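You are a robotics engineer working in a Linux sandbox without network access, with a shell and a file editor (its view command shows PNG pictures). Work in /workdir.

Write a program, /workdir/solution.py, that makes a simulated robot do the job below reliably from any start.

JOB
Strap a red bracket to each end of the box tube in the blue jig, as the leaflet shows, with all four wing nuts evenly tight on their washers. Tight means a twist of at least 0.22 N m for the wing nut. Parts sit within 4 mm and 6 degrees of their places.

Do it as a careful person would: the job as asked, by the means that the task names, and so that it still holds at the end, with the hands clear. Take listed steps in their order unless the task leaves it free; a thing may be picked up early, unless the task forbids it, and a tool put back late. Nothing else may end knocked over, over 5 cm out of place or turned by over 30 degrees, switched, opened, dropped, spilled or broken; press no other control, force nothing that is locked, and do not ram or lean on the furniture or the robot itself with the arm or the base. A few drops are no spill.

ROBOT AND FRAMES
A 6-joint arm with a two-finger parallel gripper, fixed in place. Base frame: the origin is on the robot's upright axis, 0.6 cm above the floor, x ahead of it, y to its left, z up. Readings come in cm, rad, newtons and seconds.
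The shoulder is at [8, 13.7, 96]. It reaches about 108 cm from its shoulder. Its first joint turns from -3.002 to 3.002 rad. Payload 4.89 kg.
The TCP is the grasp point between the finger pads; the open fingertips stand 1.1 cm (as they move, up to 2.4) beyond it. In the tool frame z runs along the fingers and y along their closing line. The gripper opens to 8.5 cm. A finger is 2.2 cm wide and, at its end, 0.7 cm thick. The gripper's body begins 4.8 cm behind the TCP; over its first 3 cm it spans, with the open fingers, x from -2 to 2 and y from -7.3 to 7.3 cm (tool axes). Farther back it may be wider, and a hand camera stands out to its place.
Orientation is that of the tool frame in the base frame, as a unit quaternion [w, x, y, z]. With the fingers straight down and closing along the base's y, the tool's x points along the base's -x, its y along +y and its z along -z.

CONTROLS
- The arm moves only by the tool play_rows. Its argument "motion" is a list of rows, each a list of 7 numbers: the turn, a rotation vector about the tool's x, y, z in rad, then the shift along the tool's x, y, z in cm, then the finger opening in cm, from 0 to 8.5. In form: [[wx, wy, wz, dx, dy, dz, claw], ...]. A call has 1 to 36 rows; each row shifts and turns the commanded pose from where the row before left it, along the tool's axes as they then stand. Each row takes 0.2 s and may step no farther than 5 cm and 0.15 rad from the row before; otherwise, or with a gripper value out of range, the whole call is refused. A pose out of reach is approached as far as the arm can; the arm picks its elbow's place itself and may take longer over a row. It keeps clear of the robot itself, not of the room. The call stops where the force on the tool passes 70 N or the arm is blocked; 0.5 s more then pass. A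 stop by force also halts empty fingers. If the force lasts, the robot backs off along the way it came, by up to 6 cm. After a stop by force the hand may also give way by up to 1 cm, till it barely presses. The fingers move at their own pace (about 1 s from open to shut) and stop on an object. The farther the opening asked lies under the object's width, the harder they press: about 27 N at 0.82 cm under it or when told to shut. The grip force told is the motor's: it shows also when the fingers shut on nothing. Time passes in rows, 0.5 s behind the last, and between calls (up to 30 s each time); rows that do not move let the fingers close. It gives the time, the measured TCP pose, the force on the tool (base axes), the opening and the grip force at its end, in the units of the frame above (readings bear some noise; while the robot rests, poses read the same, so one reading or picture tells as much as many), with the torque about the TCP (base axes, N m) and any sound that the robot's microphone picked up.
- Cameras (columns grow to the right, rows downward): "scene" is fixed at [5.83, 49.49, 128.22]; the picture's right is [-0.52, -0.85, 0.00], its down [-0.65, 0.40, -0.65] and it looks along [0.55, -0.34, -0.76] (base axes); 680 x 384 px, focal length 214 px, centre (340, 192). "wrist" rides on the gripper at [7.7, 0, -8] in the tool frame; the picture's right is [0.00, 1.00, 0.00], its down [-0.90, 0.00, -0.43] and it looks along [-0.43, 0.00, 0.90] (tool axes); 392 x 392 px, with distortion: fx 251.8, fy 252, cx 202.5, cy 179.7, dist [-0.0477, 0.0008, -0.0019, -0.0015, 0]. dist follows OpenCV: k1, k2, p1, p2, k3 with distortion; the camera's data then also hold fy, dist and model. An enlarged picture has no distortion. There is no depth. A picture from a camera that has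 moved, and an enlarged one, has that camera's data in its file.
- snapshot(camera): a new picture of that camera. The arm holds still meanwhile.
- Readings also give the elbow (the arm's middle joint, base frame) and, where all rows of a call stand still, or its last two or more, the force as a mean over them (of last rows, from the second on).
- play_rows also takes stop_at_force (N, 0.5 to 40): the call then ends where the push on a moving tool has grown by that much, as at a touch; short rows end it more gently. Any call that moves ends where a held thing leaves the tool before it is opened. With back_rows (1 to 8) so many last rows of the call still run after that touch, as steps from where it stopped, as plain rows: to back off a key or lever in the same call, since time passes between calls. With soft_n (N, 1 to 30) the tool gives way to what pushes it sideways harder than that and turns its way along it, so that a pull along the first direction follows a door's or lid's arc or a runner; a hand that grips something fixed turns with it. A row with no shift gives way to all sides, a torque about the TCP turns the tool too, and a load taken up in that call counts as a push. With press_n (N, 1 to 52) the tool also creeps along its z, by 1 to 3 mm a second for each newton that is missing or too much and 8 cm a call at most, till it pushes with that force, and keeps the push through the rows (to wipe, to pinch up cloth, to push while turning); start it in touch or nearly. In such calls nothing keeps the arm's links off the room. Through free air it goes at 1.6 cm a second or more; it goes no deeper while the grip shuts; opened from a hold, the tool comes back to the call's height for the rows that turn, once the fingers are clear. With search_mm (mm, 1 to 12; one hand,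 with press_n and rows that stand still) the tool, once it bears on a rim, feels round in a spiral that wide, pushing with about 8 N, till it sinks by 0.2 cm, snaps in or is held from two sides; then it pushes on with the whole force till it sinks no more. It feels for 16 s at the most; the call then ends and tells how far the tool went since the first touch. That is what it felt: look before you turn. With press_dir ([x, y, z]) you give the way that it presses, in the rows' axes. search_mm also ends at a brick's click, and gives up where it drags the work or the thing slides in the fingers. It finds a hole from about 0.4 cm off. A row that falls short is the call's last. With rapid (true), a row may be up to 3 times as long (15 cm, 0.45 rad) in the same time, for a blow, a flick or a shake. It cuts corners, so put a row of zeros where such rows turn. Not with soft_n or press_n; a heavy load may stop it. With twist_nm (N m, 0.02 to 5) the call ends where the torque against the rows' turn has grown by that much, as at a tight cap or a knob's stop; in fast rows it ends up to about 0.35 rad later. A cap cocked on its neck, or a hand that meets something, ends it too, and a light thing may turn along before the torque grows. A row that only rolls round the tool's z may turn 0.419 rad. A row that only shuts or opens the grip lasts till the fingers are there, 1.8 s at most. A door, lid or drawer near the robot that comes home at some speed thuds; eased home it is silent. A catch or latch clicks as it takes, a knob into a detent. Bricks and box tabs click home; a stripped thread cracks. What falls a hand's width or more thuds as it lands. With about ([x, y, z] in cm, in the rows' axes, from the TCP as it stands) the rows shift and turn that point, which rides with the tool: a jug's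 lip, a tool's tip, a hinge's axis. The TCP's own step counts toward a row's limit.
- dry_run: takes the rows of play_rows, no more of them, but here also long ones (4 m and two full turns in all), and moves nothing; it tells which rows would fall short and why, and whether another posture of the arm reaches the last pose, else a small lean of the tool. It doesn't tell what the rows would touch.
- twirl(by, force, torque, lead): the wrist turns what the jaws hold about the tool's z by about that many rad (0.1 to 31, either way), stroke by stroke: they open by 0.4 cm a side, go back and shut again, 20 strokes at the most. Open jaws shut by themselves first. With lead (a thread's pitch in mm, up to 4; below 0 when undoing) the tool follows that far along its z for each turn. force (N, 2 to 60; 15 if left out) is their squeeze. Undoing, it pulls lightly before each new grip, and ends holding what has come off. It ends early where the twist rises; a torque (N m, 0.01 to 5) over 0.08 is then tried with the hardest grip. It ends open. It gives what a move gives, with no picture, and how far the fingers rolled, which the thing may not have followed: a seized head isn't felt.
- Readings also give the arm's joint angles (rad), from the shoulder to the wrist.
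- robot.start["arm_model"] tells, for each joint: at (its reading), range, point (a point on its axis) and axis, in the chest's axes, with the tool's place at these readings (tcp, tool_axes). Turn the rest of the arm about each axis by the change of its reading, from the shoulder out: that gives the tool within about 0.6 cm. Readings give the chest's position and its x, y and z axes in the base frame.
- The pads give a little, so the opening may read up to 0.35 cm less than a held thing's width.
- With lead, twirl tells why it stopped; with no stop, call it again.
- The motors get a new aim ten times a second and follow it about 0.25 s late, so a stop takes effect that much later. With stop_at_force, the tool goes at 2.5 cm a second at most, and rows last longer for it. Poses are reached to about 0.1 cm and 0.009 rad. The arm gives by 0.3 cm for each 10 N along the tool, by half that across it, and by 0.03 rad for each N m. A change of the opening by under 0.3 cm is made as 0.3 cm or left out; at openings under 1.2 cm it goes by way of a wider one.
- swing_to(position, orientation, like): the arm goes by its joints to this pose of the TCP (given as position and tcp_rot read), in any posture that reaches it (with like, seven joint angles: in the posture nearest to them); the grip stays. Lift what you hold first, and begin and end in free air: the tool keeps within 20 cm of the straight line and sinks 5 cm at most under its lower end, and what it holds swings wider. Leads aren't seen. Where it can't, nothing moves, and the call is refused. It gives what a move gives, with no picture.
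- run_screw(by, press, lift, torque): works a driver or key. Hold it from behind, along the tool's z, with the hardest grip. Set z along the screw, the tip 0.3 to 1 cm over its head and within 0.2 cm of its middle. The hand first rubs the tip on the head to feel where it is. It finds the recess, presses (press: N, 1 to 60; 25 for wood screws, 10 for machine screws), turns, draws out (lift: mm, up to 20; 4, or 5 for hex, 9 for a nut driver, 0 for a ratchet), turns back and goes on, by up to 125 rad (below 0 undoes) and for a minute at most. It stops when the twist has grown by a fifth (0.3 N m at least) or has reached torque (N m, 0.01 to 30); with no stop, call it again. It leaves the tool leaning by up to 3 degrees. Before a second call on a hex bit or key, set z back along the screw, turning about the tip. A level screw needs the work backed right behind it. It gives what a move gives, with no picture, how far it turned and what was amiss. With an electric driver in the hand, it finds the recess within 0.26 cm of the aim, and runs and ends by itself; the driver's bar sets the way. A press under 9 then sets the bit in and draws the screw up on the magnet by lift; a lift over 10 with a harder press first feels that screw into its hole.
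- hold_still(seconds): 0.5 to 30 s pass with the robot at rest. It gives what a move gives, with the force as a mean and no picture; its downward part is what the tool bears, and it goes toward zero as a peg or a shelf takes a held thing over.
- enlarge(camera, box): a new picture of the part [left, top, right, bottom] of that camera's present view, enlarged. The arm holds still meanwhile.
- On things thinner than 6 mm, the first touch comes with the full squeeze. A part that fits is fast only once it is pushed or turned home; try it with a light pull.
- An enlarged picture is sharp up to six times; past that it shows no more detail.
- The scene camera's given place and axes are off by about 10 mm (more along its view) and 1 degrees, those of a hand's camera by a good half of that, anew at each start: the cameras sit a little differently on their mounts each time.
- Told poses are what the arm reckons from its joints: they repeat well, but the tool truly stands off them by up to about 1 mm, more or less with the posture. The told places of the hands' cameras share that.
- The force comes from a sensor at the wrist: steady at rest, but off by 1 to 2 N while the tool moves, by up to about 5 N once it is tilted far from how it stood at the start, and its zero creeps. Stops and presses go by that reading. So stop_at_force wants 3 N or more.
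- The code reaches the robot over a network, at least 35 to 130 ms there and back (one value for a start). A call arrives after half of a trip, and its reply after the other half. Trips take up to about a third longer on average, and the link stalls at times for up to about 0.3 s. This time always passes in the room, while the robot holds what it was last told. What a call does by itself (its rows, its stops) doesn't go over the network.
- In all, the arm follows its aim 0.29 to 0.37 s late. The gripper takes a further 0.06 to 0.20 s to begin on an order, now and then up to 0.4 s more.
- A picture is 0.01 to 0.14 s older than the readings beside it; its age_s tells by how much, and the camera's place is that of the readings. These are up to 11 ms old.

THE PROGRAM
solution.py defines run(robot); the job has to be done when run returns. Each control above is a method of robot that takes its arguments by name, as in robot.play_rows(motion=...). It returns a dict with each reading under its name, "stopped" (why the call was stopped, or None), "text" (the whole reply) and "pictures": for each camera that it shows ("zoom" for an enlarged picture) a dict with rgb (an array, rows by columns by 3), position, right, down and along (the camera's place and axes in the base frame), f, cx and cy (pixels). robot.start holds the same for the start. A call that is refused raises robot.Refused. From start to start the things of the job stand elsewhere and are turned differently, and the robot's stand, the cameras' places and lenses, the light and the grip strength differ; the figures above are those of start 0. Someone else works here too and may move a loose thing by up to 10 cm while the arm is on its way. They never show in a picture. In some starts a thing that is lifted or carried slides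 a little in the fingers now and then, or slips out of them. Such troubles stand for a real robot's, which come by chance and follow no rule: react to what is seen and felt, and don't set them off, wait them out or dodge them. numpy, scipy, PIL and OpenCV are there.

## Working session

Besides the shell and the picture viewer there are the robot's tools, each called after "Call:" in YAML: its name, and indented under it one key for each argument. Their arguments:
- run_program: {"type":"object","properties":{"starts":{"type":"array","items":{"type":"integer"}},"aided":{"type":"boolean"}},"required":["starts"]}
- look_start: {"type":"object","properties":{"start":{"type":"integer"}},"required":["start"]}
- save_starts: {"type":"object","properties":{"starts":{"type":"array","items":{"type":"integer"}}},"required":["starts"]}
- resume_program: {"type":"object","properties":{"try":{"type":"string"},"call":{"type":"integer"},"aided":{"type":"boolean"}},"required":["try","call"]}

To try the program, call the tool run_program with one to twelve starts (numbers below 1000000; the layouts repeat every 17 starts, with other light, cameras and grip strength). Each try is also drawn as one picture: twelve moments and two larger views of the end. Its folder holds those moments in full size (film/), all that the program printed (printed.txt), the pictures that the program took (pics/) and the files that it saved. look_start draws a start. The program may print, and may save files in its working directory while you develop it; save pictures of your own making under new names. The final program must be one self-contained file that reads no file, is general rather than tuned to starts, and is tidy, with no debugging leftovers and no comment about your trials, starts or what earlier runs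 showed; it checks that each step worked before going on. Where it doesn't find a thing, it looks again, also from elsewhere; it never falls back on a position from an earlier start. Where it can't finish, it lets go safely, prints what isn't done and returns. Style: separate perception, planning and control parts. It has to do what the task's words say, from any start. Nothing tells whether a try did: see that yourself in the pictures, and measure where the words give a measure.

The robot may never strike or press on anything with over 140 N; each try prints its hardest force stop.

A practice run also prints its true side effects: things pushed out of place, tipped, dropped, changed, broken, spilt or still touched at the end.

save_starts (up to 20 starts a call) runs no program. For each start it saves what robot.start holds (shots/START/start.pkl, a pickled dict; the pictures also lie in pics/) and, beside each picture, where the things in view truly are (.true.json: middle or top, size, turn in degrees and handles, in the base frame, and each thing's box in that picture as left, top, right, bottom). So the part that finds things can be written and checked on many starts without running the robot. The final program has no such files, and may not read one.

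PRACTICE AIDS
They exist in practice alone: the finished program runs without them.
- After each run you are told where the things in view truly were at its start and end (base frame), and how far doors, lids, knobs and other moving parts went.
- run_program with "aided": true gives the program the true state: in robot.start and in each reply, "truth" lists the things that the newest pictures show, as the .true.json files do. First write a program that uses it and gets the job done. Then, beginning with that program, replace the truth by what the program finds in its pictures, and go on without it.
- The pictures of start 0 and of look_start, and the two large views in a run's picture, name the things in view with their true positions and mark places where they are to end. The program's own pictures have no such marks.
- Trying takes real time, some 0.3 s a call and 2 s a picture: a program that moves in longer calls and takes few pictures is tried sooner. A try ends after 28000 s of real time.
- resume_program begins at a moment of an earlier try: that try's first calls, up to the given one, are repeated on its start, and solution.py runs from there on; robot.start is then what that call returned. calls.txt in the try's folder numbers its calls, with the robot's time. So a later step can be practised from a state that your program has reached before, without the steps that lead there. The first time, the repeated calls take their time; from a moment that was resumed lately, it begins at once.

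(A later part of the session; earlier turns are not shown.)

Call:
run_program:
  starts: [1,4,5,7,9,12,14,15]
  aided: true

```text
start 1: the program ran to its end; ended at 1102 s after 531 calls; force stops 0; side effects: none; picture: runs/043_start1/film.png
truly, at the start (base frame, cm): box tube middle [-0.9, 70.6, 77.7], turned -116.0 degrees; black bolt strap middle [41.7, 69.9, 75.2], turned -26.0 degrees; red angle bracket middle [17.7, 74.7, 78.5], turned -150.0 degrees; large washer middle [60.1, 43.9, 77.0], turned -126.0 degrees; large washer middle [64.9, 40.4, 77.0], turned -126.0 degrees; black bolt strap middle [54.2, 62.2, 75.2], turned -20.0 degrees; red angle bracket middle [21.4, 68.2, 78.5], turned -150.0 degrees; wing nut middle [52.6, 56.6, 75.7], turned -17.0 degrees; wing nut middle [42.5, 36.2, 75.5], turned 1.0 degrees; wing nut middle [49.4, 40.5, 75.5], turned -145.0 degrees; batten board middle [19.3, 71.9, 77.4], turned -60.0 degrees
truly, at the end (base frame, cm): box tube middle [40.4, 53.9, 78.7], turned -30.0 degrees; black bolt strap middle [32.3, 58.6, 79.2], turned 60.0 degrees; red angle bracket middle [32.1, 58.9, 80.2], turned -120.0 degrees; large washer middle [60.1, 43.9, 77.0], turned -126.0 degrees; large washer middle [64.9, 40.4, 77.0], turned -126.0 degrees; black bolt strap middle [48.6, 49.2, 79.2], turned -120.0 degrees; red angle bracket middle [48.8, 49.2, 80.1], turned 60.0 degrees; large washer middle [63.0, 48.0, 77.0], turned -126.0 degrees; large washer middle [67.9, 44.5, 77.0], turned -126.0 degrees; wing nut middle [29.9, 46.6, 75.7], turned -120.0 degrees; wing nut middle [42.5, 36.2, 75.5], turned 1.0 degrees; wing nut middle [34.8, 43.8, 75.7], turned 60.0 degrees; peg board middle [61.1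, 40.1, 76.0], turned -36.0 degrees; leaflet middle [53.7, 77.4, 89.4], turned -30.0 degrees; square picket middle [71.0, 29.8, 85.4], turned -30.0 degrees; square picket middle [73.3, 33.7, 85.4], turned -30.0 degrees
Setback: injected drop.
Setback: injected drop.
Setback: injected drop.
Setback: the bracket slipped out of the fingers.
[]

start 4: the program ran to its end; ended at 1437 s after 629 calls; force stops 0; side effects: none; picture: runs/043_start4/film.png
truly, at the start (base frame, cm): box tube middle [30.5, 78.9, 77.6], turned -126.0 degrees; black bolt strap middle [67.4, 68.6, 75.2], turned -21.0 degrees; red angle bracket middle [45.0, 77.6, 78.4], turned -143.0 degrees; large washer middle [79.9, 45.9, 76.9], turned -124.0 degrees; large washer middle [84.9, 42.6, 76.9], turned -124.0 degrees; black bolt strap middle [76.6, 60.5, 75.2], turned -42.0 degrees; red angle bracket middle [49.5, 71.7, 78.4], turned -143.0 degrees; large washer middle [87.7, 46.8, 76.9], turned -124.0 degrees; wing nut middle [60.1, 36.7, 75.5], turned 83.0 degrees; wing nut middle [76.0, 43.0, 76.7], turned -50.0 degrees; wing nut middle [92.5, 44.7, 75.3], turned 98.0 degrees; wing nut middle [92.7, 52.7, 75.5], turned 77.0 degrees
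truly, at the end (base frame, cm): box tube middle [62.6, 55.7, 78.7], turned -41.0 degrees; black bolt strap middle [55.6, 61.8, 79.1], turned 49.0 degrees; red angle bracket middle [69.9, 49.4, 80.1], turned 49.0 degrees; large washer middle [79.9, 46.0, 76.9], turned -124.0 degrees; large washer middle [84.9, 42.7, 76.9], turned -124.0 degrees; black bolt strap middle [69.7, 49.6, 79.1], turned -131.0 degrees; red angle bracket middle [55.3, 61.9, 80.1], turned -131.0 degrees; large washer middle [82.7, 50.2, 76.9], turned -124.0 degrees; large washer middle [87.7, 46.8, 76.9], turned -124.0 degrees; wing nut middle [60.1, 36.7, 75.5], turned 83.0 degrees; wing nut middle [55.6, 46.8, 75.7], turned -62.0 degrees; wing nut middle [92.5, 44.7, 75.3], turned 98.0 degrees; wing nut middle [92.7, 52.7, 75.5], turned 77.0 degrees; batten board middle [46.7, 75.5, 77.3], turned -52.0 degrees; leaflet middle [77.2, 78.9, 89.4], turned -42.0 degrees; peg board middle [81.0, 42.3, 75.9], turned -34.0 degrees
Setback: injected drop.
Setback: injected drop.
Setback: injected drop.
Setback: injected drop.
[]

start 5: the program ran to its end; ended at 1463 s after 720 calls; force stops 0; side effects: none; picture: runs/043_start5/film.png
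truly, at the start (base frame, cm): box tube middle [20.4, 83.5, 76.6], turned 54.0 degrees; black bolt strap middle [54.9, 62.9, 74.1], turned -42.0 degrees; red angle bracket middle [28.6, 63.4, 77.4], turned -115.0 degrees; large washer middle [70.2, 44.2, 75.9], turned -131.0 degrees; large washer middle [74.7, 40.2, 75.9], turned -131.0 degrees; black bolt strap middle [64.7, 55.6, 74.1], turned -35.0 degrees; red angle bracket middle [35.4, 60.2, 77.4], turned -115.0 degrees; large washer middle [73.5, 47.9, 75.9], turned -131.0 degrees; large washer middle [78.0, 44.0, 75.9], turned -131.0 degrees; wing nut middle [54.9, 36.9, 74.5], turned -83.0 degrees; wing nut middle [69.9, 50.3, 74.4], turned -154.0 degrees; wing nut middle [65.8, 54.7, 74.5], turned -172.0 degrees; wing nut middle [56.7, 26.0, 74.5], turned 132.0 degrees; batten board middle [31.4, 62.1, 76.3], turned -25.0 degrees
truly, at the end (base frame, cm): box tube middle [50.8, 50.6, 77.7], turned 144.0 degrees; black bolt strap middle [43.3, 56.2, 78.1], turned 54.0 degrees; red angle bracket middle [43.0, 56.3, 79.1], turned -126.0 degrees; large washer middle [70.2, 44.2, 75.9], turned -131.0 degrees; large washer middle [74.7, 40.2, 75.9], turned -131.0 degrees; black bolt strap middle [58.3, 45.1, 78.1], turned 53.0 degrees; red angle bracket middle [58.5, 44.9, 79.1], turned 54.0 degrees; large washer middle [73.5, 47.9, 75.9], turned -131.0 degrees; large washer middle [78.0, 44.0, 75.9], turned -131.0 degrees; wing nut middle [44.1, 40.7, 74.4], turned -121.0 degrees; wing nut middle [49.2, 37.4, 74.4], turned 169.0 degrees; wing nut middle [39.5, 44.6, 74.7], turned 53.0 degrees; wing nut middle [56.7, 26.0, 74.5], turned 132.0 degrees; peg board middle [70.8, 40.3, 74.9], turned -41.0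 degrees; leaflet middle [65.1, 73.3, 88.4], turned -35.0 degrees; batten board middle [32.1, 61.6, 76.3], turned -28.0 degrees
Setback: a move was cut short (stopped in row 13: the held thing left the tool; the commanded pose is now the measured one).
Setback: the wing nut has been moved.
Setback: the strap is caught on something.
Setback: injected drop.
Setback: injected drop.
Setback: a move was cut short (stopped in row 15: the held thing left the tool; the commanded pose is now the measured one).
Setback: injected drop.
Setback: injected drop.
[]

start 7: the program ran to its end; ended at 689 s after 374 calls; force stops 0; side effects: none; picture: runs/043_start7/film.png
truly, at the start (base frame, cm): box tube middle [13.9, 79.9, 76.3], turned -157.0 degrees; black bolt strap middle [48.5, 64.3, 73.8], turned -34.0 degrees; red angle bracket middle [23.7, 68.6, 77.1], turned -109.0 degrees; large washer middle [66.4, 38.0, 75.6], turned -138.0 degrees; large washer middle [70.4, 33.5, 75.6], turned -138.0 degrees; black bolt strap middle [62.8, 51.3, 73.8], turned -35.0 degrees; red angle bracket middle [30.9, 66.3, 77.1], turned -109.0 degrees; large washer middle [70.0, 41.3, 75.6], turned -138.0 degrees; large washer middle [74.1, 36.9, 75.6], turned -138.0 degrees; wing nut middle [67.7, 29.8, 75.3], turned 5.0 degrees; wing nut middle [54.5, 24.4, 74.1], turned -125.0 degrees; wing nut middle [58.8, 22.6, 74.1], turned -45.0 degrees; wing nut middle [76.7, 40.6, 74.1], turned 85.0 degrees; square picket middle [69.5, 14.6, 84.0], turned -41.0 degrees; square picket middle [72.5, 18.0, 84.0], turned -41.0 degrees; peg board middle [66.5, 34.1, 74.6], turned -48.0 degrees
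truly, at the end (base frame, cm): box tube middle [47.2, 47.6, 77.3], turned 139.0 degrees; black bolt strap middle [40.2, 53.8, 77.8], turned 49.0 degrees; red angle bracket middle [54.5, 41.2, 78.7], turned 48.0 degrees; large washer middle [66.4, 38.0, 75.6], turned -138.0 degrees; large washer middle [70.4, 33.5, 75.6], turned -138.0 degrees; black bolt strap middle [54.2, 41.4, 77.8], turned -132.0 degrees; red angle bracket middle [40.0, 54.0, 78.7], turned -131.0 degrees; large washer middle [70.0, 41.3, 75.6], turned -138.0 degrees; large washer middle [74.1, 36.9, 75.6], turned -138.0 degrees; wing nut middle [67.7, 29.8, 75.3], turned 5.0 degrees; wing nut middle [54.5, 24.4, 74.1], turned -125.0 degrees; wing nut middle [58.8, 22.6, 74.1], turned -45.0 degrees; wing nut middle [76.7, 40.6, 74.1], turned 85.0 degrees; peg board middle [66.5, 34.1, 74.6], turned -48.0 degrees; leaflet middle [66.5, 66.7, 88.0], turned -39.0 degrees; square picket middle [78.4, 24.8, 84.0], turned -41.0 degrees
Setback: no clear way for the strap.
Setback: the tube does not sit in the fingers as it should.
[]

start 9: the program ran to its end; ended at 2165 s after 937 calls; force stops 0; side effects: none; picture: runs/043_start9/film.png
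truly, at the start (base frame, cm): box tube middle [10.2, 84.8, 76.2], turned -140.0 degrees; black bolt strap middle [45.7, 80.9, 73.7], turned -33.0 degrees; red angle bracket middle [23.4, 83.3, 77.0], turned -128.0 degrees; large washer middle [62.2, 58.7, 75.5], turned -125.0 degrees; large washer middle [67.2, 55.3, 75.5], turned -125.0 degrees; black bolt strap middle [59.0, 73.8, 73.7], turned -29.0 degrees; red angle bracket middle [29.3, 78.7, 77.0], turned -128.0 degrees; large washer middle [65.1, 62.8, 75.5], turned -125.0 degrees; large washer middle [70.0, 59.4, 75.5], turned -125.0 degrees; wing nut middle [52.2, 68.3, 74.9], turned 117.0 degrees; wing nut middle [62.7, 52.5, 75.2], turned 124.0 degrees; wing nut middle [45.6, 49.4, 74.0], turned 168.0 degrees; wing nut middle [67.2, 45.9, 74.0], turned -120.0 degrees; square picket middle [70.1, 36.8, 83.9], turned -35.0 degrees; square picket middle [72.7, 40.4, 83.9], turned -35.0 degrees; square picket middle [75.2, 44.1, 83.9], turned -35.0 degrees
truly, at the end (base frame, cm): box tube middle [44.2, 67.0, 77.2], turned 145.0 degrees; black bolt strap middle [36.6, 72.3, 77.7], turned 55.0 degrees; red angle bracket middle [16.6, 71.7, 75.8], turned -134.0 degrees; large washer middle [62.2, 58.7, 75.5], turned -125.0 degrees; large washer middle [67.2, 55.3, 75.5], turned -125.0 degrees; black bolt strap middle [51.8, 61.8, 77.7], turned 55.0 degrees; red angle bracket middle [9.7, 90.1, 73.4], turned 38.0 degrees; large washer middle [65.1, 62.8, 75.5], turned -125.0 degrees; large washer middle [70.0, 59.4, 75.5], turned -125.0 degrees; wing nut middle [25.8, 65.7, 74.2], turned 145.0 degrees; wing nut middle [62.7, 52.5, 75.2], turned 124.0 degrees; wing nut middle [45.6, 49.4, 74.0], turned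 168.0 degrees; wing nut middle [67.2, 45.9, 74.0], turned -120.0 degrees; peg board middle [63.3, 54.9, 74.5], turned -35.0 degrees; leaflet middle [54.6, 91.3, 87.9], turned -35.0 degrees; batten board middle [25.6, 81.3, 75.9], turned -41.0 degrees
Setback: the fingers did not get the wing nut.
Setback: injected drop.
Setback: injected drop.
Setback: injected drop.
['the left bracket is not in its place', 'the right bracket is not in its place']
e "solution.py", line 2587, in DEV_run
    try: body(DEV_Robot(robot))
         ~~~~^^^^^^^^^^^^^^^^^^
  File "solution.py", line 2648, in body
    try: job.do()
         ~~~~~~^^
  File "solution.py", line 2376, in do
    if not self.persist(self.advance, self.TRIES * len(self.seats)):
           ~~~~~~~~~~~~^^^^^^^^^^^^^^^^^^^^^^^^^^^^^^^^^^^^^^^^^^^^
  File "solution.py", line 2392, in persist
    if step():
       ~~~~^^
  File "solution.py", line 2433, in advance
    raise Impasse(f"the {seat.name} could not be put in place")
<run_path>.Impasse: the left bracket could not be put in place

start 12: the program ran to its end; ended at 2039 s after 937 calls; force stops 0; side effects: none; picture: runs/043_start12/film.png
truly, at the start (base frame, cm): box tube middle [24.4, 78.7, 76.5], turned 111.0 degrees; black bolt strap middle [57.0, 68.5, 74.0], turned -62.0 degrees; red angle bracket middle [33.2, 63.4, 77.3], turned -133.0 degrees; large washer middle [72.7, 41.3, 75.8], turned -135.0 degrees; large washer middle [76.9, 37.0, 75.8], turned -135.0 degrees; black bolt strap middle [70.7, 55.7, 74.0], turned -48.0 degrees; red angle bracket middle [38.6, 58.3, 77.3], turned -133.0 degrees; large washer middle [76.2, 44.8, 75.8], turned -135.0 degrees; large washer middle [80.5, 40.5, 75.8], turned -135.0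 degrees; wing nut middle [56.3, 50.9, 75.0], turned -122.0 degrees; wing nut middle [62.0, 38.3, 74.5], turned 99.0 degrees; wing nut middle [71.3, 33.8, 75.6], turned 101.0 degrees; wing nut middle [67.3, 42.9, 74.3], turned -50.0 degrees; batten board middle [35.5, 61.3, 76.2], turned -43.0 degrees
truly, at the end (base frame, cm): box tube middle [54.9, 51.6, 77.6], turned 134.0 degrees; black bolt strap middle [48.4, 58.2, 78.0], turned 44.0 degrees; red angle bracket middle [48.1, 58.4, 79.0], turned -136.0 degrees; large washer middle [72.7, 41.3, 75.8], turned -135.0 degrees; large washer middle [76.9, 37.0, 75.8], turned -135.0 degrees; black bolt strap middle [61.4, 44.9, 78.0], turned -136.0 degrees; red angle bracket middle [61.6, 44.6, 79.0], turned 44.0 degrees; large washer middle [76.2, 44.8, 75.8], turned -135.0 degrees; large washer middle [80.5, 40.5, 75.8], turned -135.0 degrees; wing nut middle [46.4, 43.0, 74.5], turned 105.0 degrees; wing nut middle [57.2, 33.6, 74.3], turned 107.0 degrees; wing nut middle [71.3, 33.8, 75.6], turned 101.0 degrees; wing nut middle [51.1, 38.8, 74.3], turned -45.0 degrees; batten board middle [34.2, 62.3, 76.2], turned -38.0 degrees; leaflet middle [69.2, 75.7, 88.2], turned -48.0 degrees; peg board middle [73.0, 37.4, 74.8], turned -45.0 degrees
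Setback: a move was cut short (stopped in row 6: the held thing left the tool; the commanded pose is now the measured one).
Setback: a move was cut short (stopped in row 5: the held thing left the tool; the commanded pose is now the measured one).
Setback: injected drop.
Setback: injected drop.
Setback: the bracket does not sit in the fingers as it should.
Setback: a move was cut short (stopped in row 4: the held thing left the tool; the commanded pose is now the measured one).
Setback: injected drop.
Setback: the fingers did not get the bracket.
Setback: the bracket is caught on something.
Setback: the bracket is caught on something.
Setback: injected drop.
Setback: the bracket is caught on something.
Setback: the bracket is caught on something.
Setback: the bracket is caught on something.
Setback: the fingers did not get the bracket.
[]

start 14: the program ran to its end; ended at 1903 s after 852 calls; force stops 0; side effects: none; picture: runs/043_start14/film.png
truly, at the start (base frame, cm): box tube middle [33.9, 76.0, 77.1], turned 72.0 degrees; black bolt strap middle [71.7, 59.8, 74.6], turned -47.0 degrees; red angle bracket middle [53.9, 71.3, 77.9], turned -156.0 degrees; large washer middle [83.7, 28.8, 76.4], turned -134.0 degrees; large washer middle [88.0, 24.6, 76.4], turned -134.0 degrees; black bolt strap middle [80.5, 50.4, 74.6], turned -46.0 degrees; red angle bracket middle [57.0, 64.5, 77.9], turned -156.0 degrees; large washer middle [87.1, 32.4, 76.4], turned -134.0 degrees; large washer middle [91.5, 28.3, 76.4], turned -134.0 degrees; wing nut middle [78.0, 55.7, 74.9], turned -142.0 degrees; wing nut middle [80.9, 45.3, 76.2], turned 83.0 degrees; wing nut middle [84.0, 19.9, 76.1], turned 148.0 degrees; wing nut middle [73.6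, 29.4, 74.9], turned 94.0 degrees
truly, at the end (base frame, cm): box tube middle [68.6, 45.2, 78.1], turned 133.0 degrees; black bolt strap middle [62.3, 52.1, 78.6], turned 43.0 degrees; red angle bracket middle [62.1, 52.2, 79.5], turned -138.0 degrees; large washer middle [83.7, 28.8, 76.4], turned -134.0 degrees; large washer middle [88.0, 24.6, 76.4], turned -134.0 degrees; black bolt strap middle [74.8, 38.5, 78.6], turned 43.0 degrees; red angle bracket middle [75.0, 38.2, 79.5], turned 43.0 degrees; large washer middle [87.1, 32.4, 76.4], turned -134.0 degrees; large washer middle [91.5, 28.3, 76.4], turned -134.0 degrees; wing nut middle [54.7, 42.8, 75.1], turned 72.0 degrees; wing nut middle [65.9, 30.6, 75.1], turned -164.0 degrees; wing nut middle [84.0, 19.9, 76.1], turned 148.0 degrees; wing nut middle [60.4, 37.1, 74.9], turned -17.0 degrees; peg board middle [84.1, 24.9, 75.4], turned -44.0 degrees; leaflet middle [89.7, 62.0, 88.8], turned -47.0 degrees; square picket middle [90.6, 13.2, 84.8], turned -47.0 degrees
Setback: injected drop.
Setback: injected drop.
Setback: injected drop.
Setback: the bracket has been moved.
Setback: injected drop.
[]

start 15: the program ran to its end; ended at 689 s after 356 calls; force stops 0; side effects: none; picture: runs/043_start15/film.png
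truly, at the start (base frame, cm): box tube middle [26.9, 79.3, 77.8], turned -171.0 degrees; black bolt strap middle [54.5, 61.7, 75.3], turned -44.0 degrees; red angle bracket middle [32.4, 63.1, 78.6], turned -137.0 degrees; large washer middle [65.5, 32.0, 77.1], turned -135.0 degrees; black bolt strap middle [66.8, 48.5, 75.3], turned -45.0 degrees; red angle bracket middle [37.5, 57.6, 78.6], turned -137.0 degrees; large washer middle [69.0, 35.5, 77.1], turned -135.0 degrees; wing nut middle [58.2, 20.0, 75.7], turned -179.0 degrees; wing nut middle [47.4, 33.0, 75.6], turned 25.0 degrees; wing nut middle [76.9, 42.0, 75.6], turned 142.0 degrees; wing nut middle [52.7, 23.9, 75.6], turned -122.0 degrees; batten board middle [34.6, 60.8, 77.5], turned -47.0 degrees
truly, at the end (base frame, cm): box tube middle [51.4, 46.6, 78.8], turned 134.0 degrees; black bolt strap middle [44.9, 53.5, 79.2], turned 44.0 degrees; red angle bracket middle [58.2, 39.6, 80.2], turned 44.0 degrees; large washer middle [65.5, 32.0, 77.1], turned -135.0 degrees; large washer middle [69.7, 27.8, 77.1], turned -135.0 degrees; black bolt strap middle [57.9, 39.8, 79.2], turned -136.0 degrees; red angle bracket middle [44.7, 53.7, 80.2], turned -137.0 degrees; large washer middle [69.0, 35.5, 77.1], turned -135.0 degrees; large washer middle [73.3, 31.3, 77.1], turned -135.0 degrees; wing nut middle [58.2, 20.0, 75.7], turned -179.0 degrees; wing nut middle [43.8, 37.9, 75.8], turned -136.0 degrees; wing nut middle [76.9, 42.0, 75.6], turned 142.0 degrees; wing nut middle [52.7, 23.9, 75.6], turned -122.0 degrees; peg board middle [65.8, 28.1, 76.1], turned -45.0 degrees; leaflet middle [69.8, 65.3, 89.5], turned -45.0 degrees; batten board middle [34.6, 60.8, 77.5], turned -48.0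 degrees
Setback: the strap has been moved.
[]
```

```bash
cd /workdir && wc -l src/*.py && python dev/brief.py 043_start9 | tail -80
```

```text
    96 src/a_geom.py
   163 src/b_shape.py
   353 src/c_parts.py
   186 src/d_fit.py
    99 src/e1_detect.py
    61 src/e2_jig.py
   159 src/e3_search.py
   108 src/f_kin.py
    85 src/g1_route.py
   271 src/g2_grasp.py
    62 src/g3_seats.py
   129 src/h_arm.py
   194 src/i1_scout.py
   239 src/i2_handle.py
   134 src/i3_wrench.py
   225 src/j_job.py
  2564 total

0@-1 0s: bracket.81 bracket.81 tube.86 peg board.86 batten board.86!2.11 strap.52/92 strap.47/92 washer.80 washer.81 washer.80 washer.78 nut.70/90 nut.63/90 nut.64/90 nut.71/109
1@62 220s: rough hop wing nut 1.935 [ 0.244  0.043 -0.969] l.72 stopped in row 2: the held thing left the tool; the commanded pose is now the stopped in row 2: the held thing left the tool; the commanded pose is now the g0.00 SETBACK the fingers did not get the wing nut
2@63 254s: nut.16!6.40/82 nut.65/0 [(0,0,3.8,0.6)] l.65 g3.75 nut.65/0
3@76 358s:
4@76 358s: Lstrap [(2,2,0.25,0.6),(42,50,0.78,1.8)] l.28 g0.24
5@77 393s: Lstrap strap.45/92 [(42,50,0.78,1.8)] l.36 g0.76 h.67 h.63 H0.01 strap.61/0
6@86 454s: Rstrap [(2,2,0.25,0.3),(42,50,0.78,1.8)] l.50 g0.24
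7@87 487s: Rstrap strap.45/92 [(42,50,0.78,1.8)] l.41 g0.76 h.65 h.60 H0.01 strap.60/0
8@96 550s: tube [(0,0,4.0,0.2)] l.79 g4.00 h.89 h.88 H-0.01 tube.66
9@102 595s: Lbracket strap.61/0 [(0,0,3.8,1.0)] l.91 g3.81 h.89 CHECK injected drop of bracket [-13.   0.  12.] SETBACK injected drop bracket.77 bracket.74 batten board.73!2.11
10@116 685s: tube.70 Lbracket strap.66/0 [(56,40,0.3,3.7),(47,59,5.37,4.9)] l.67 g0.27
11@123 736s: Lbracket bracket.61 [(47,59,5.37,4.9)] l.72 g5.37 h.71!0.25 CHECK injected drop of bracket [-44. -11.  16.] SETBACK injected drop bracket.08!3.22 bracket.86
12@137 851s: Lbracket bracket.70 [(0,0,3.8,1.0)] l.91 g3.81 h.87 CHECK injected drop of bracket [-19.   1.  13.] SETBACK injected drop bracket.77 bracket.76 batten board.46!2.11
13@151 916s: tube.67 Lbracket strap.60/0 rough shove bracket 0.600 [-0.579 -5.972  0.   ] [-0. -0. -1.] 1.300
14@157 956s: Lbracket bracket.71 batten board.46!2.11 rough shove bracket 0.579 [-1.018 -5.913  0.   ] [-0. -0. -1.] 0.060
15@163 1000s: Lbracket bracket.69 bracket.75 batten board.50!2.11 rough shove bracket 0.777 [-1.018 -5.913  0.   ] [-0. -0. -1.] 1.300
16@172 1066s: Lbracket bracket.67 bracket.66 batten board.46!2.11 rough shove bracket 0.292 [-0.316 -1.975  0.   ] [-0. -0. -1.] 1.300
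17@181 1130s: Lbracket bracket.67 bracket.66 batten board.45!2.11 rough shove bracket 0.291 [-0.316 -1.975  0.   ] [-0. -0. -1.] 1.300
18@190 1193s: Lbracket bracket.67 bracket.66 batten board.46!2.11 rough shove bracket 0.292 [-0.316 -1.975  0.   ] [-0. -0. -1.] 1.300
19@199 1259s: Lbracket bracket.67 bracket.66 batten board.45!2.11 rough shove bracket 0.291 [-0.315 -1.975  0.   ] [-0. -0. -1.] 1.300
20@208 1324s: Lbracket bracket.66 bracket.66 batten board.45!2.11 rough shove bracket 0.291 [-0.316 -1.975  0.   ] [-0. -0. -1.] 1.300
21@217 1388s: Lbracket bracket.66 bracket.66 batten board.45!2.11 rough shove bracket 0.292 [-0.315 -1.975  0.   ] [-0. -0. -1.] 1.300
22@226 1452s: Lbracket bracket.66 bracket.66 batten board.45!2.11 rough shove bracket 0.292 [-0.316 -1.975  0.   ] [-0. -0. -1.] 1.300
23@235 1516s: Lbracket bracket.67 bracket.66 batten board.45!2.11 rough shove bracket 0.292 [-0.316 -1.975  0.   ] [-0. -0. -1.] 1.300
24@244 1581s: Lbracket bracket.66 bracket.66 batten board.45!2.11 rough shove bracket 0.292 [-0.316 -1.975  0.   ] [-0. -0. -1.] 1.300
25@253 1644s: Lbracket bracket.67 bracket.66 batten board.45!2.11 rough shove bracket 0.291 [-0.315 -1.975  0.   ] [-0. -0. -1.] 1.300
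26@262 1709s: Lbracket bracket.67 bracket.66 batten board.44!2.11 rough shove bracket 0.293 [-0.317 -1.975  0.   ] [-0. -0. -1.] 1.300
27@271 1773s: Lbracket bracket.67 bracket.67 batten board.45!2.11 rough shove bracket 0.291 [-0.318 -1.975  0.   ] [-0. -0. -1.] 1.300
28@280 1836s: Lbracket bracket.67 bracket.67 batten board.46!2.11 rough shove bracket 0.293 [-0.318 -1.975  0.   ] [-0. -0. -1.] 1.300
29@289 1901s: Lbracket bracket.67 bracket.67 batten board.45!2.11 rough shove bracket 0.292 [-0.318 -1.975  0.   ] [-0. -0. -1.] 1.300
30@298 1965s: Lbracket bracket.67 bracket.66 batten board.45!2.11 rough shove bracket 0.292 [-0.319 -1.974  0.   ] [-0. -0. -1.] 1.300
31@307 2030s: Lbracket bracket.67 bracket.66 batten board.45!2.11 rough shove bracket 0.291 [-0.317 -1.975  0.   ] [-0. -0. -1.] 1.300
32@316 2093s: Lbracket bracket.66 bracket.66 batten board.45!2.11 rough shove bracket 0.292 [-0.318 -1.975  0.   ] [-0. -0. -1.] 1.300
33@325 2157s: Lbracket
34@325 2157s: Traceback (most recent call last): real 2843.024 cpu 841.693
```

```bash
cd /workdir && cat src/j_job.py && cat final.sh mk.sh
```

```text
# ======================================================================
# The job
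# ======================================================================

def sight_jig(arm, eye):
    """The jig's rough pose from the fixed camera or, failing that, from the hand's as the hand turns on the spot."""
    def pictures():
        yield Picture(arm.robot.start["pictures"]["scene"])
        for turn in (0, 1.3, -2.6):
            arm.line(turned(arm.aim, EZ * turn))
            yield eye.take()

    for picture in pictures():
        T, score = fit_jig(picture, blue_patches(picture))
        if score > 0.3:
            return upright_jig(T)
    raise Impasse("the blue jig was not found")


class Job:
    """Takes the leaflet's steps in their order, and checks each of them."""

    TRIES = 24      # how often a step is taken up at most

    def __init__(self, robot, seats):
        self.seats, self.troubles, self.upset = seats, (Setback, robot.Refused), False
        self.arm = Arm(robot)
        eye = Eye(self.arm)
        self.world = World(sight_jig(self.arm, eye))
        self.pilot, self.planner = Pilot(self.arm, self.world), Planner(self.arm.kin, self.world)
        self.scout, self.handler = Scout(self.pilot, eye), Handler(self.pilot, eye)
        self.wrench = Wrench(self.handler)

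    def do(self):
        try:
            self.prepare()
            if not self.persist(self.advance, self.TRIES * len(self.seats)):
                raise Impasse("there were too many setbacks")
            self.persist(self.inspect, 2)
        finally:
            self.persist(self.stand_back, 3)

    def persist(self, step, tries):
        """Repeats a step, clearing up after setbacks, until it tells that it is done. Tells if it came to that."""
        for _ in range(tries):
            try:
                if self.upset:
                    self.handler.recover()
                    self.upset = False
                if self.world.fallen in self.world.things:
                    self.scout.locate(self.world.fallen)
                DEV_state(self)  # DEV
                if step():
                    return True
            except self.troubles as trouble:
                print(f"Setback: {trouble}.")
                DEV("SETBACK", trouble)  # DEV
                self.upset = True
        return False

    def prepare(self):
        if not self.persist(self.scout.get_bearings, 3):
            raise Impasse("the workplace could not be surveyed")
        passed = []
        self.persist(lambda: self.clear_nut(passed), self.TRIES)

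    def clear_nut(self, passed):
        """A step towards having no loose nut on the jig, next to it or among the straps. Tells if none is left."""
        world = self.world
        zone = Boxes.join([JIG.boxes.at(world.jig).grown(2.5), *(strap.boxes for strap in world.loose(STRAP))])

        def in_the_way(nut):
            return nut in world.near(zone, 2.5) and not any(gap(nut.pose, halt)[0] < 2.5 for halt in nut.halts)

        nuts = [nut for nut in world.all(NUT) if in_the_way(nut) and passed.count(nut) < 4]
        if not nuts:
            return True
        nut = self.scout.locate(min(nuts, key=passed.count))
        passed.append(nut)
        if in_the_way(nut):
            reserved = [spot for strap in world.loose(STRAP)[:1] for spot in self.planner.free_spots(strap, 1)]
            self.shift(nut, self.planner.hop_to_stand(nut, reserved))
            self.scout.locate(nut)
        return False

    def advance(self):
        """Does the next thing that the assembly needs. Tells if it needs nothing more."""
        seat = self.next_seat()
        if seat is None:
            return self.tighten_round()
        DEV("=====", seat.name, self.arm.reply["time_s"])  # DEV
        seat.tries += 1
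        if seat.tries > self.TRIES:
            raise Impasse(f"the {seat.name} could not be put in place")
        try:
            self.fill(seat)
        finally:
            self.doubt_washer()
        return False

    def doubt_washer(self):
        """Has the washer looked at again on which the next nut is to go; that bears out all that is under it."""
        seat = next((seat for seat in self.seats if seat.part is None), None)
        if seat is not None and seat.kind is NUT:
            self.world.disturb(NUT.shape.boxes.at(self.world.jig @ seat.place), 1.0, [WASHER])

    def next_seat(self):
        """The first seat that lacks its part. Parts that later ones hold in place are not checked again."""
        for seat in reversed(self.seats):
            if not any(later.holds_down(seat) for later in self.seats):
                self.check(seat)
        return next((seat for seat in self.seats if seat.part is None), None)

    def check(self, seat):
        """Looks whether a seat still has its part, if that may have been disturbed."""
        part = seat.part
        if part and not part.exact:
            height = part.pose[2, 3]
            if not (self.scout.examine(part, 0.8) and seat.takes(part, self.world)):
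                part.fitted, part.exact, seat.part = False, False, None
            elif part.kind is NUT:
                part.pose[2, 3] = height    # the count of its turns is finer than the pictures

    def fill(self, seat):
        """A step towards having a part in this seat."""
        world = self.world
        if seat.kind not in (STRAP, TUBE) and not seat.strap(world).exact:
            self.scout.examine(seat.strap(world), 0.8)
        thing = self.fetch(seat)
        if not seat.takes(thing, world):
            for other in map(self.scout.locate, self.hindrances(thing, seat)):
                return self.shift(other, self.planner.hop_aside(other))
            hop = self.plan(thing, seat)
            if hop is None or not hop.last:
                return self.shift(thing, hop)
            self.handler.pick(thing, hop, True)
            if thing.kind is NUT:
                self.wrench.start(hop.target, seat)
            else:
                self.handler.insert(hop.target, seat)
                self.scout.examine(thing)
        if thing.exact and seat.takes(thing, world):
            seat.part, thing.fitted = thing, True
            if thing.kind is NUT:
                self.wrench.run_down(thing)

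    def fetch(self, seat):
        """A loose part for a seat, looked at closely: one that is in it already, the one last handled, or the nearest."""
        world = self.world
        loose = world.loose(seat.kind) or [self.scout.search(seat.kind)]
        if loose[0] is None:
            raise Impasse(f"no loose {seat.kind.name} was found")
        return self.scout.locate(min(loose, key=lambda thing: (
            not seat.takes(thing, world), thing is not self.handler.last, norm(thing.middle - seat.aim(world)[:3, 3]))))

    def hindrances(self, thing, seat):
        """The other loose parts that lie on a thing, or in its seat."""
        poses = [shifted(T, up * EZ) for T in (thing.pose, seat.aim(self.world)) for up in (0.3, 1.5, 4.0)]
        above = Boxes.join([thing.shape.boxes.at(T) for T in poses])
        return [other for other in self.world.near(above, 0.0) if other is not thing and not other.fitted]

    def plan(self, thing, seat):
        """The next hop of a thing on its way to a seat; None if there is none, or if such hops keep failing."""
        planner, goals = self.planner, seat.goals(self.world)
        if len(thing.misses) % 4 == 3 and thing.kind is not WASHER:
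            return None
        if thing.kind is NUT:
            return planner.next_hop(thing, goals, []) or planner.hop_to_stand(thing)
        return (planner.next_hop(thing, goals, planner.free_spots(thing, 3))
                or planner.next_hop(thing, goals, planner.free_spots(thing, 8)))

    def shift(self, thing, hop):
        """Takes a thing to a halt in the open. Without a planned hop, rough grasps and pushes take turns."""
        if hop is None:
            thing.makeshifts += 1
            hop = self.planner.rough_hop(thing)
            push = (hop is None or (thing.makeshifts % 3 == 0) == thing.kind.small) and self.planner.shove(thing)
            if push:
                return self.handler.shove(thing, *push)
        if hop is None:
            self.world.disturb(thing.boxes, 6.0, (thing.kind, *BOARDS))
            thing.misses.clear()
            raise Setback(f"there is no way to get hold of the {thing.kind.name}")
        self.handler.pick(thing, hop, False)
        self.handler.lay(hop)

    def tighten_round(self):
        """Gives each nut a little more, so that the brackets stay level. Tells if all have twice proved tight."""
        nuts = [seat.part for seat in self.seats if seat.kind is NUT]
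        for pair in (nuts[:1:-1], nuts[:2]):
            if min(nut.proofs for nut in pair) < 2:
                for nut in pair:
                    self.wrench.tighten(nut)
        self.wrench.leave()
        return min(nut.proofs for nut in nuts) >= 2

    def inspect(self):
        """Looks whether the brackets, and with them all that they clamp, have kept their places under the tightening."""
        for seat in self.seats:
            if seat.kind is BRACKET and seat.part:
                seat.part.exact = False
                self.check(seat)
        return True

    def stand_back(self):
        """Puts down what the hand may still hold, and takes it clear of the work."""
        self.handler.recover()
        return self.scout.view(self.world.jig[:3, 3], (36, 44), (70, 55), (0, 40, -40))


def shortcomings(seats):
    """What is left undone, in words."""
    return ([f"the {seat.name} is not in its place" for seat in seats if seat.part is None]
            + [f"the {seat.name} is not tight" for seat in seats if seat.kind is NUT and seat.part and seat.part.proofs < 2])


def run(robot):
    seats = leaflet_seats()
    try:
        Job(robot, seats).do()
    except (Impasse, Setback, robot.Refused) as trouble:
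        print(f"Stopped: {trouble}.")
    finally:
        undone = shortcomings(seats)
        print(f"Not done: {'; '.join(undone)}." if undone else "Both brackets are strapped on, and all four wing nuts are tight.")
cat /workdir/src/*.py | grep -v '# DEV$' > /workdir/solution.py; python -c "import ast;ast.parse(open('/workdir/solution.py').read())"; grep -c DEV /workdir/solution.py
cat /workdir/src/*.py /workdir/dev/devhooks.py /workdir/dev/truthw.py "$@" > /workdir/solution.py; python -c "import ast;ast.parse(open('/workdir/solution.py').read())"
```

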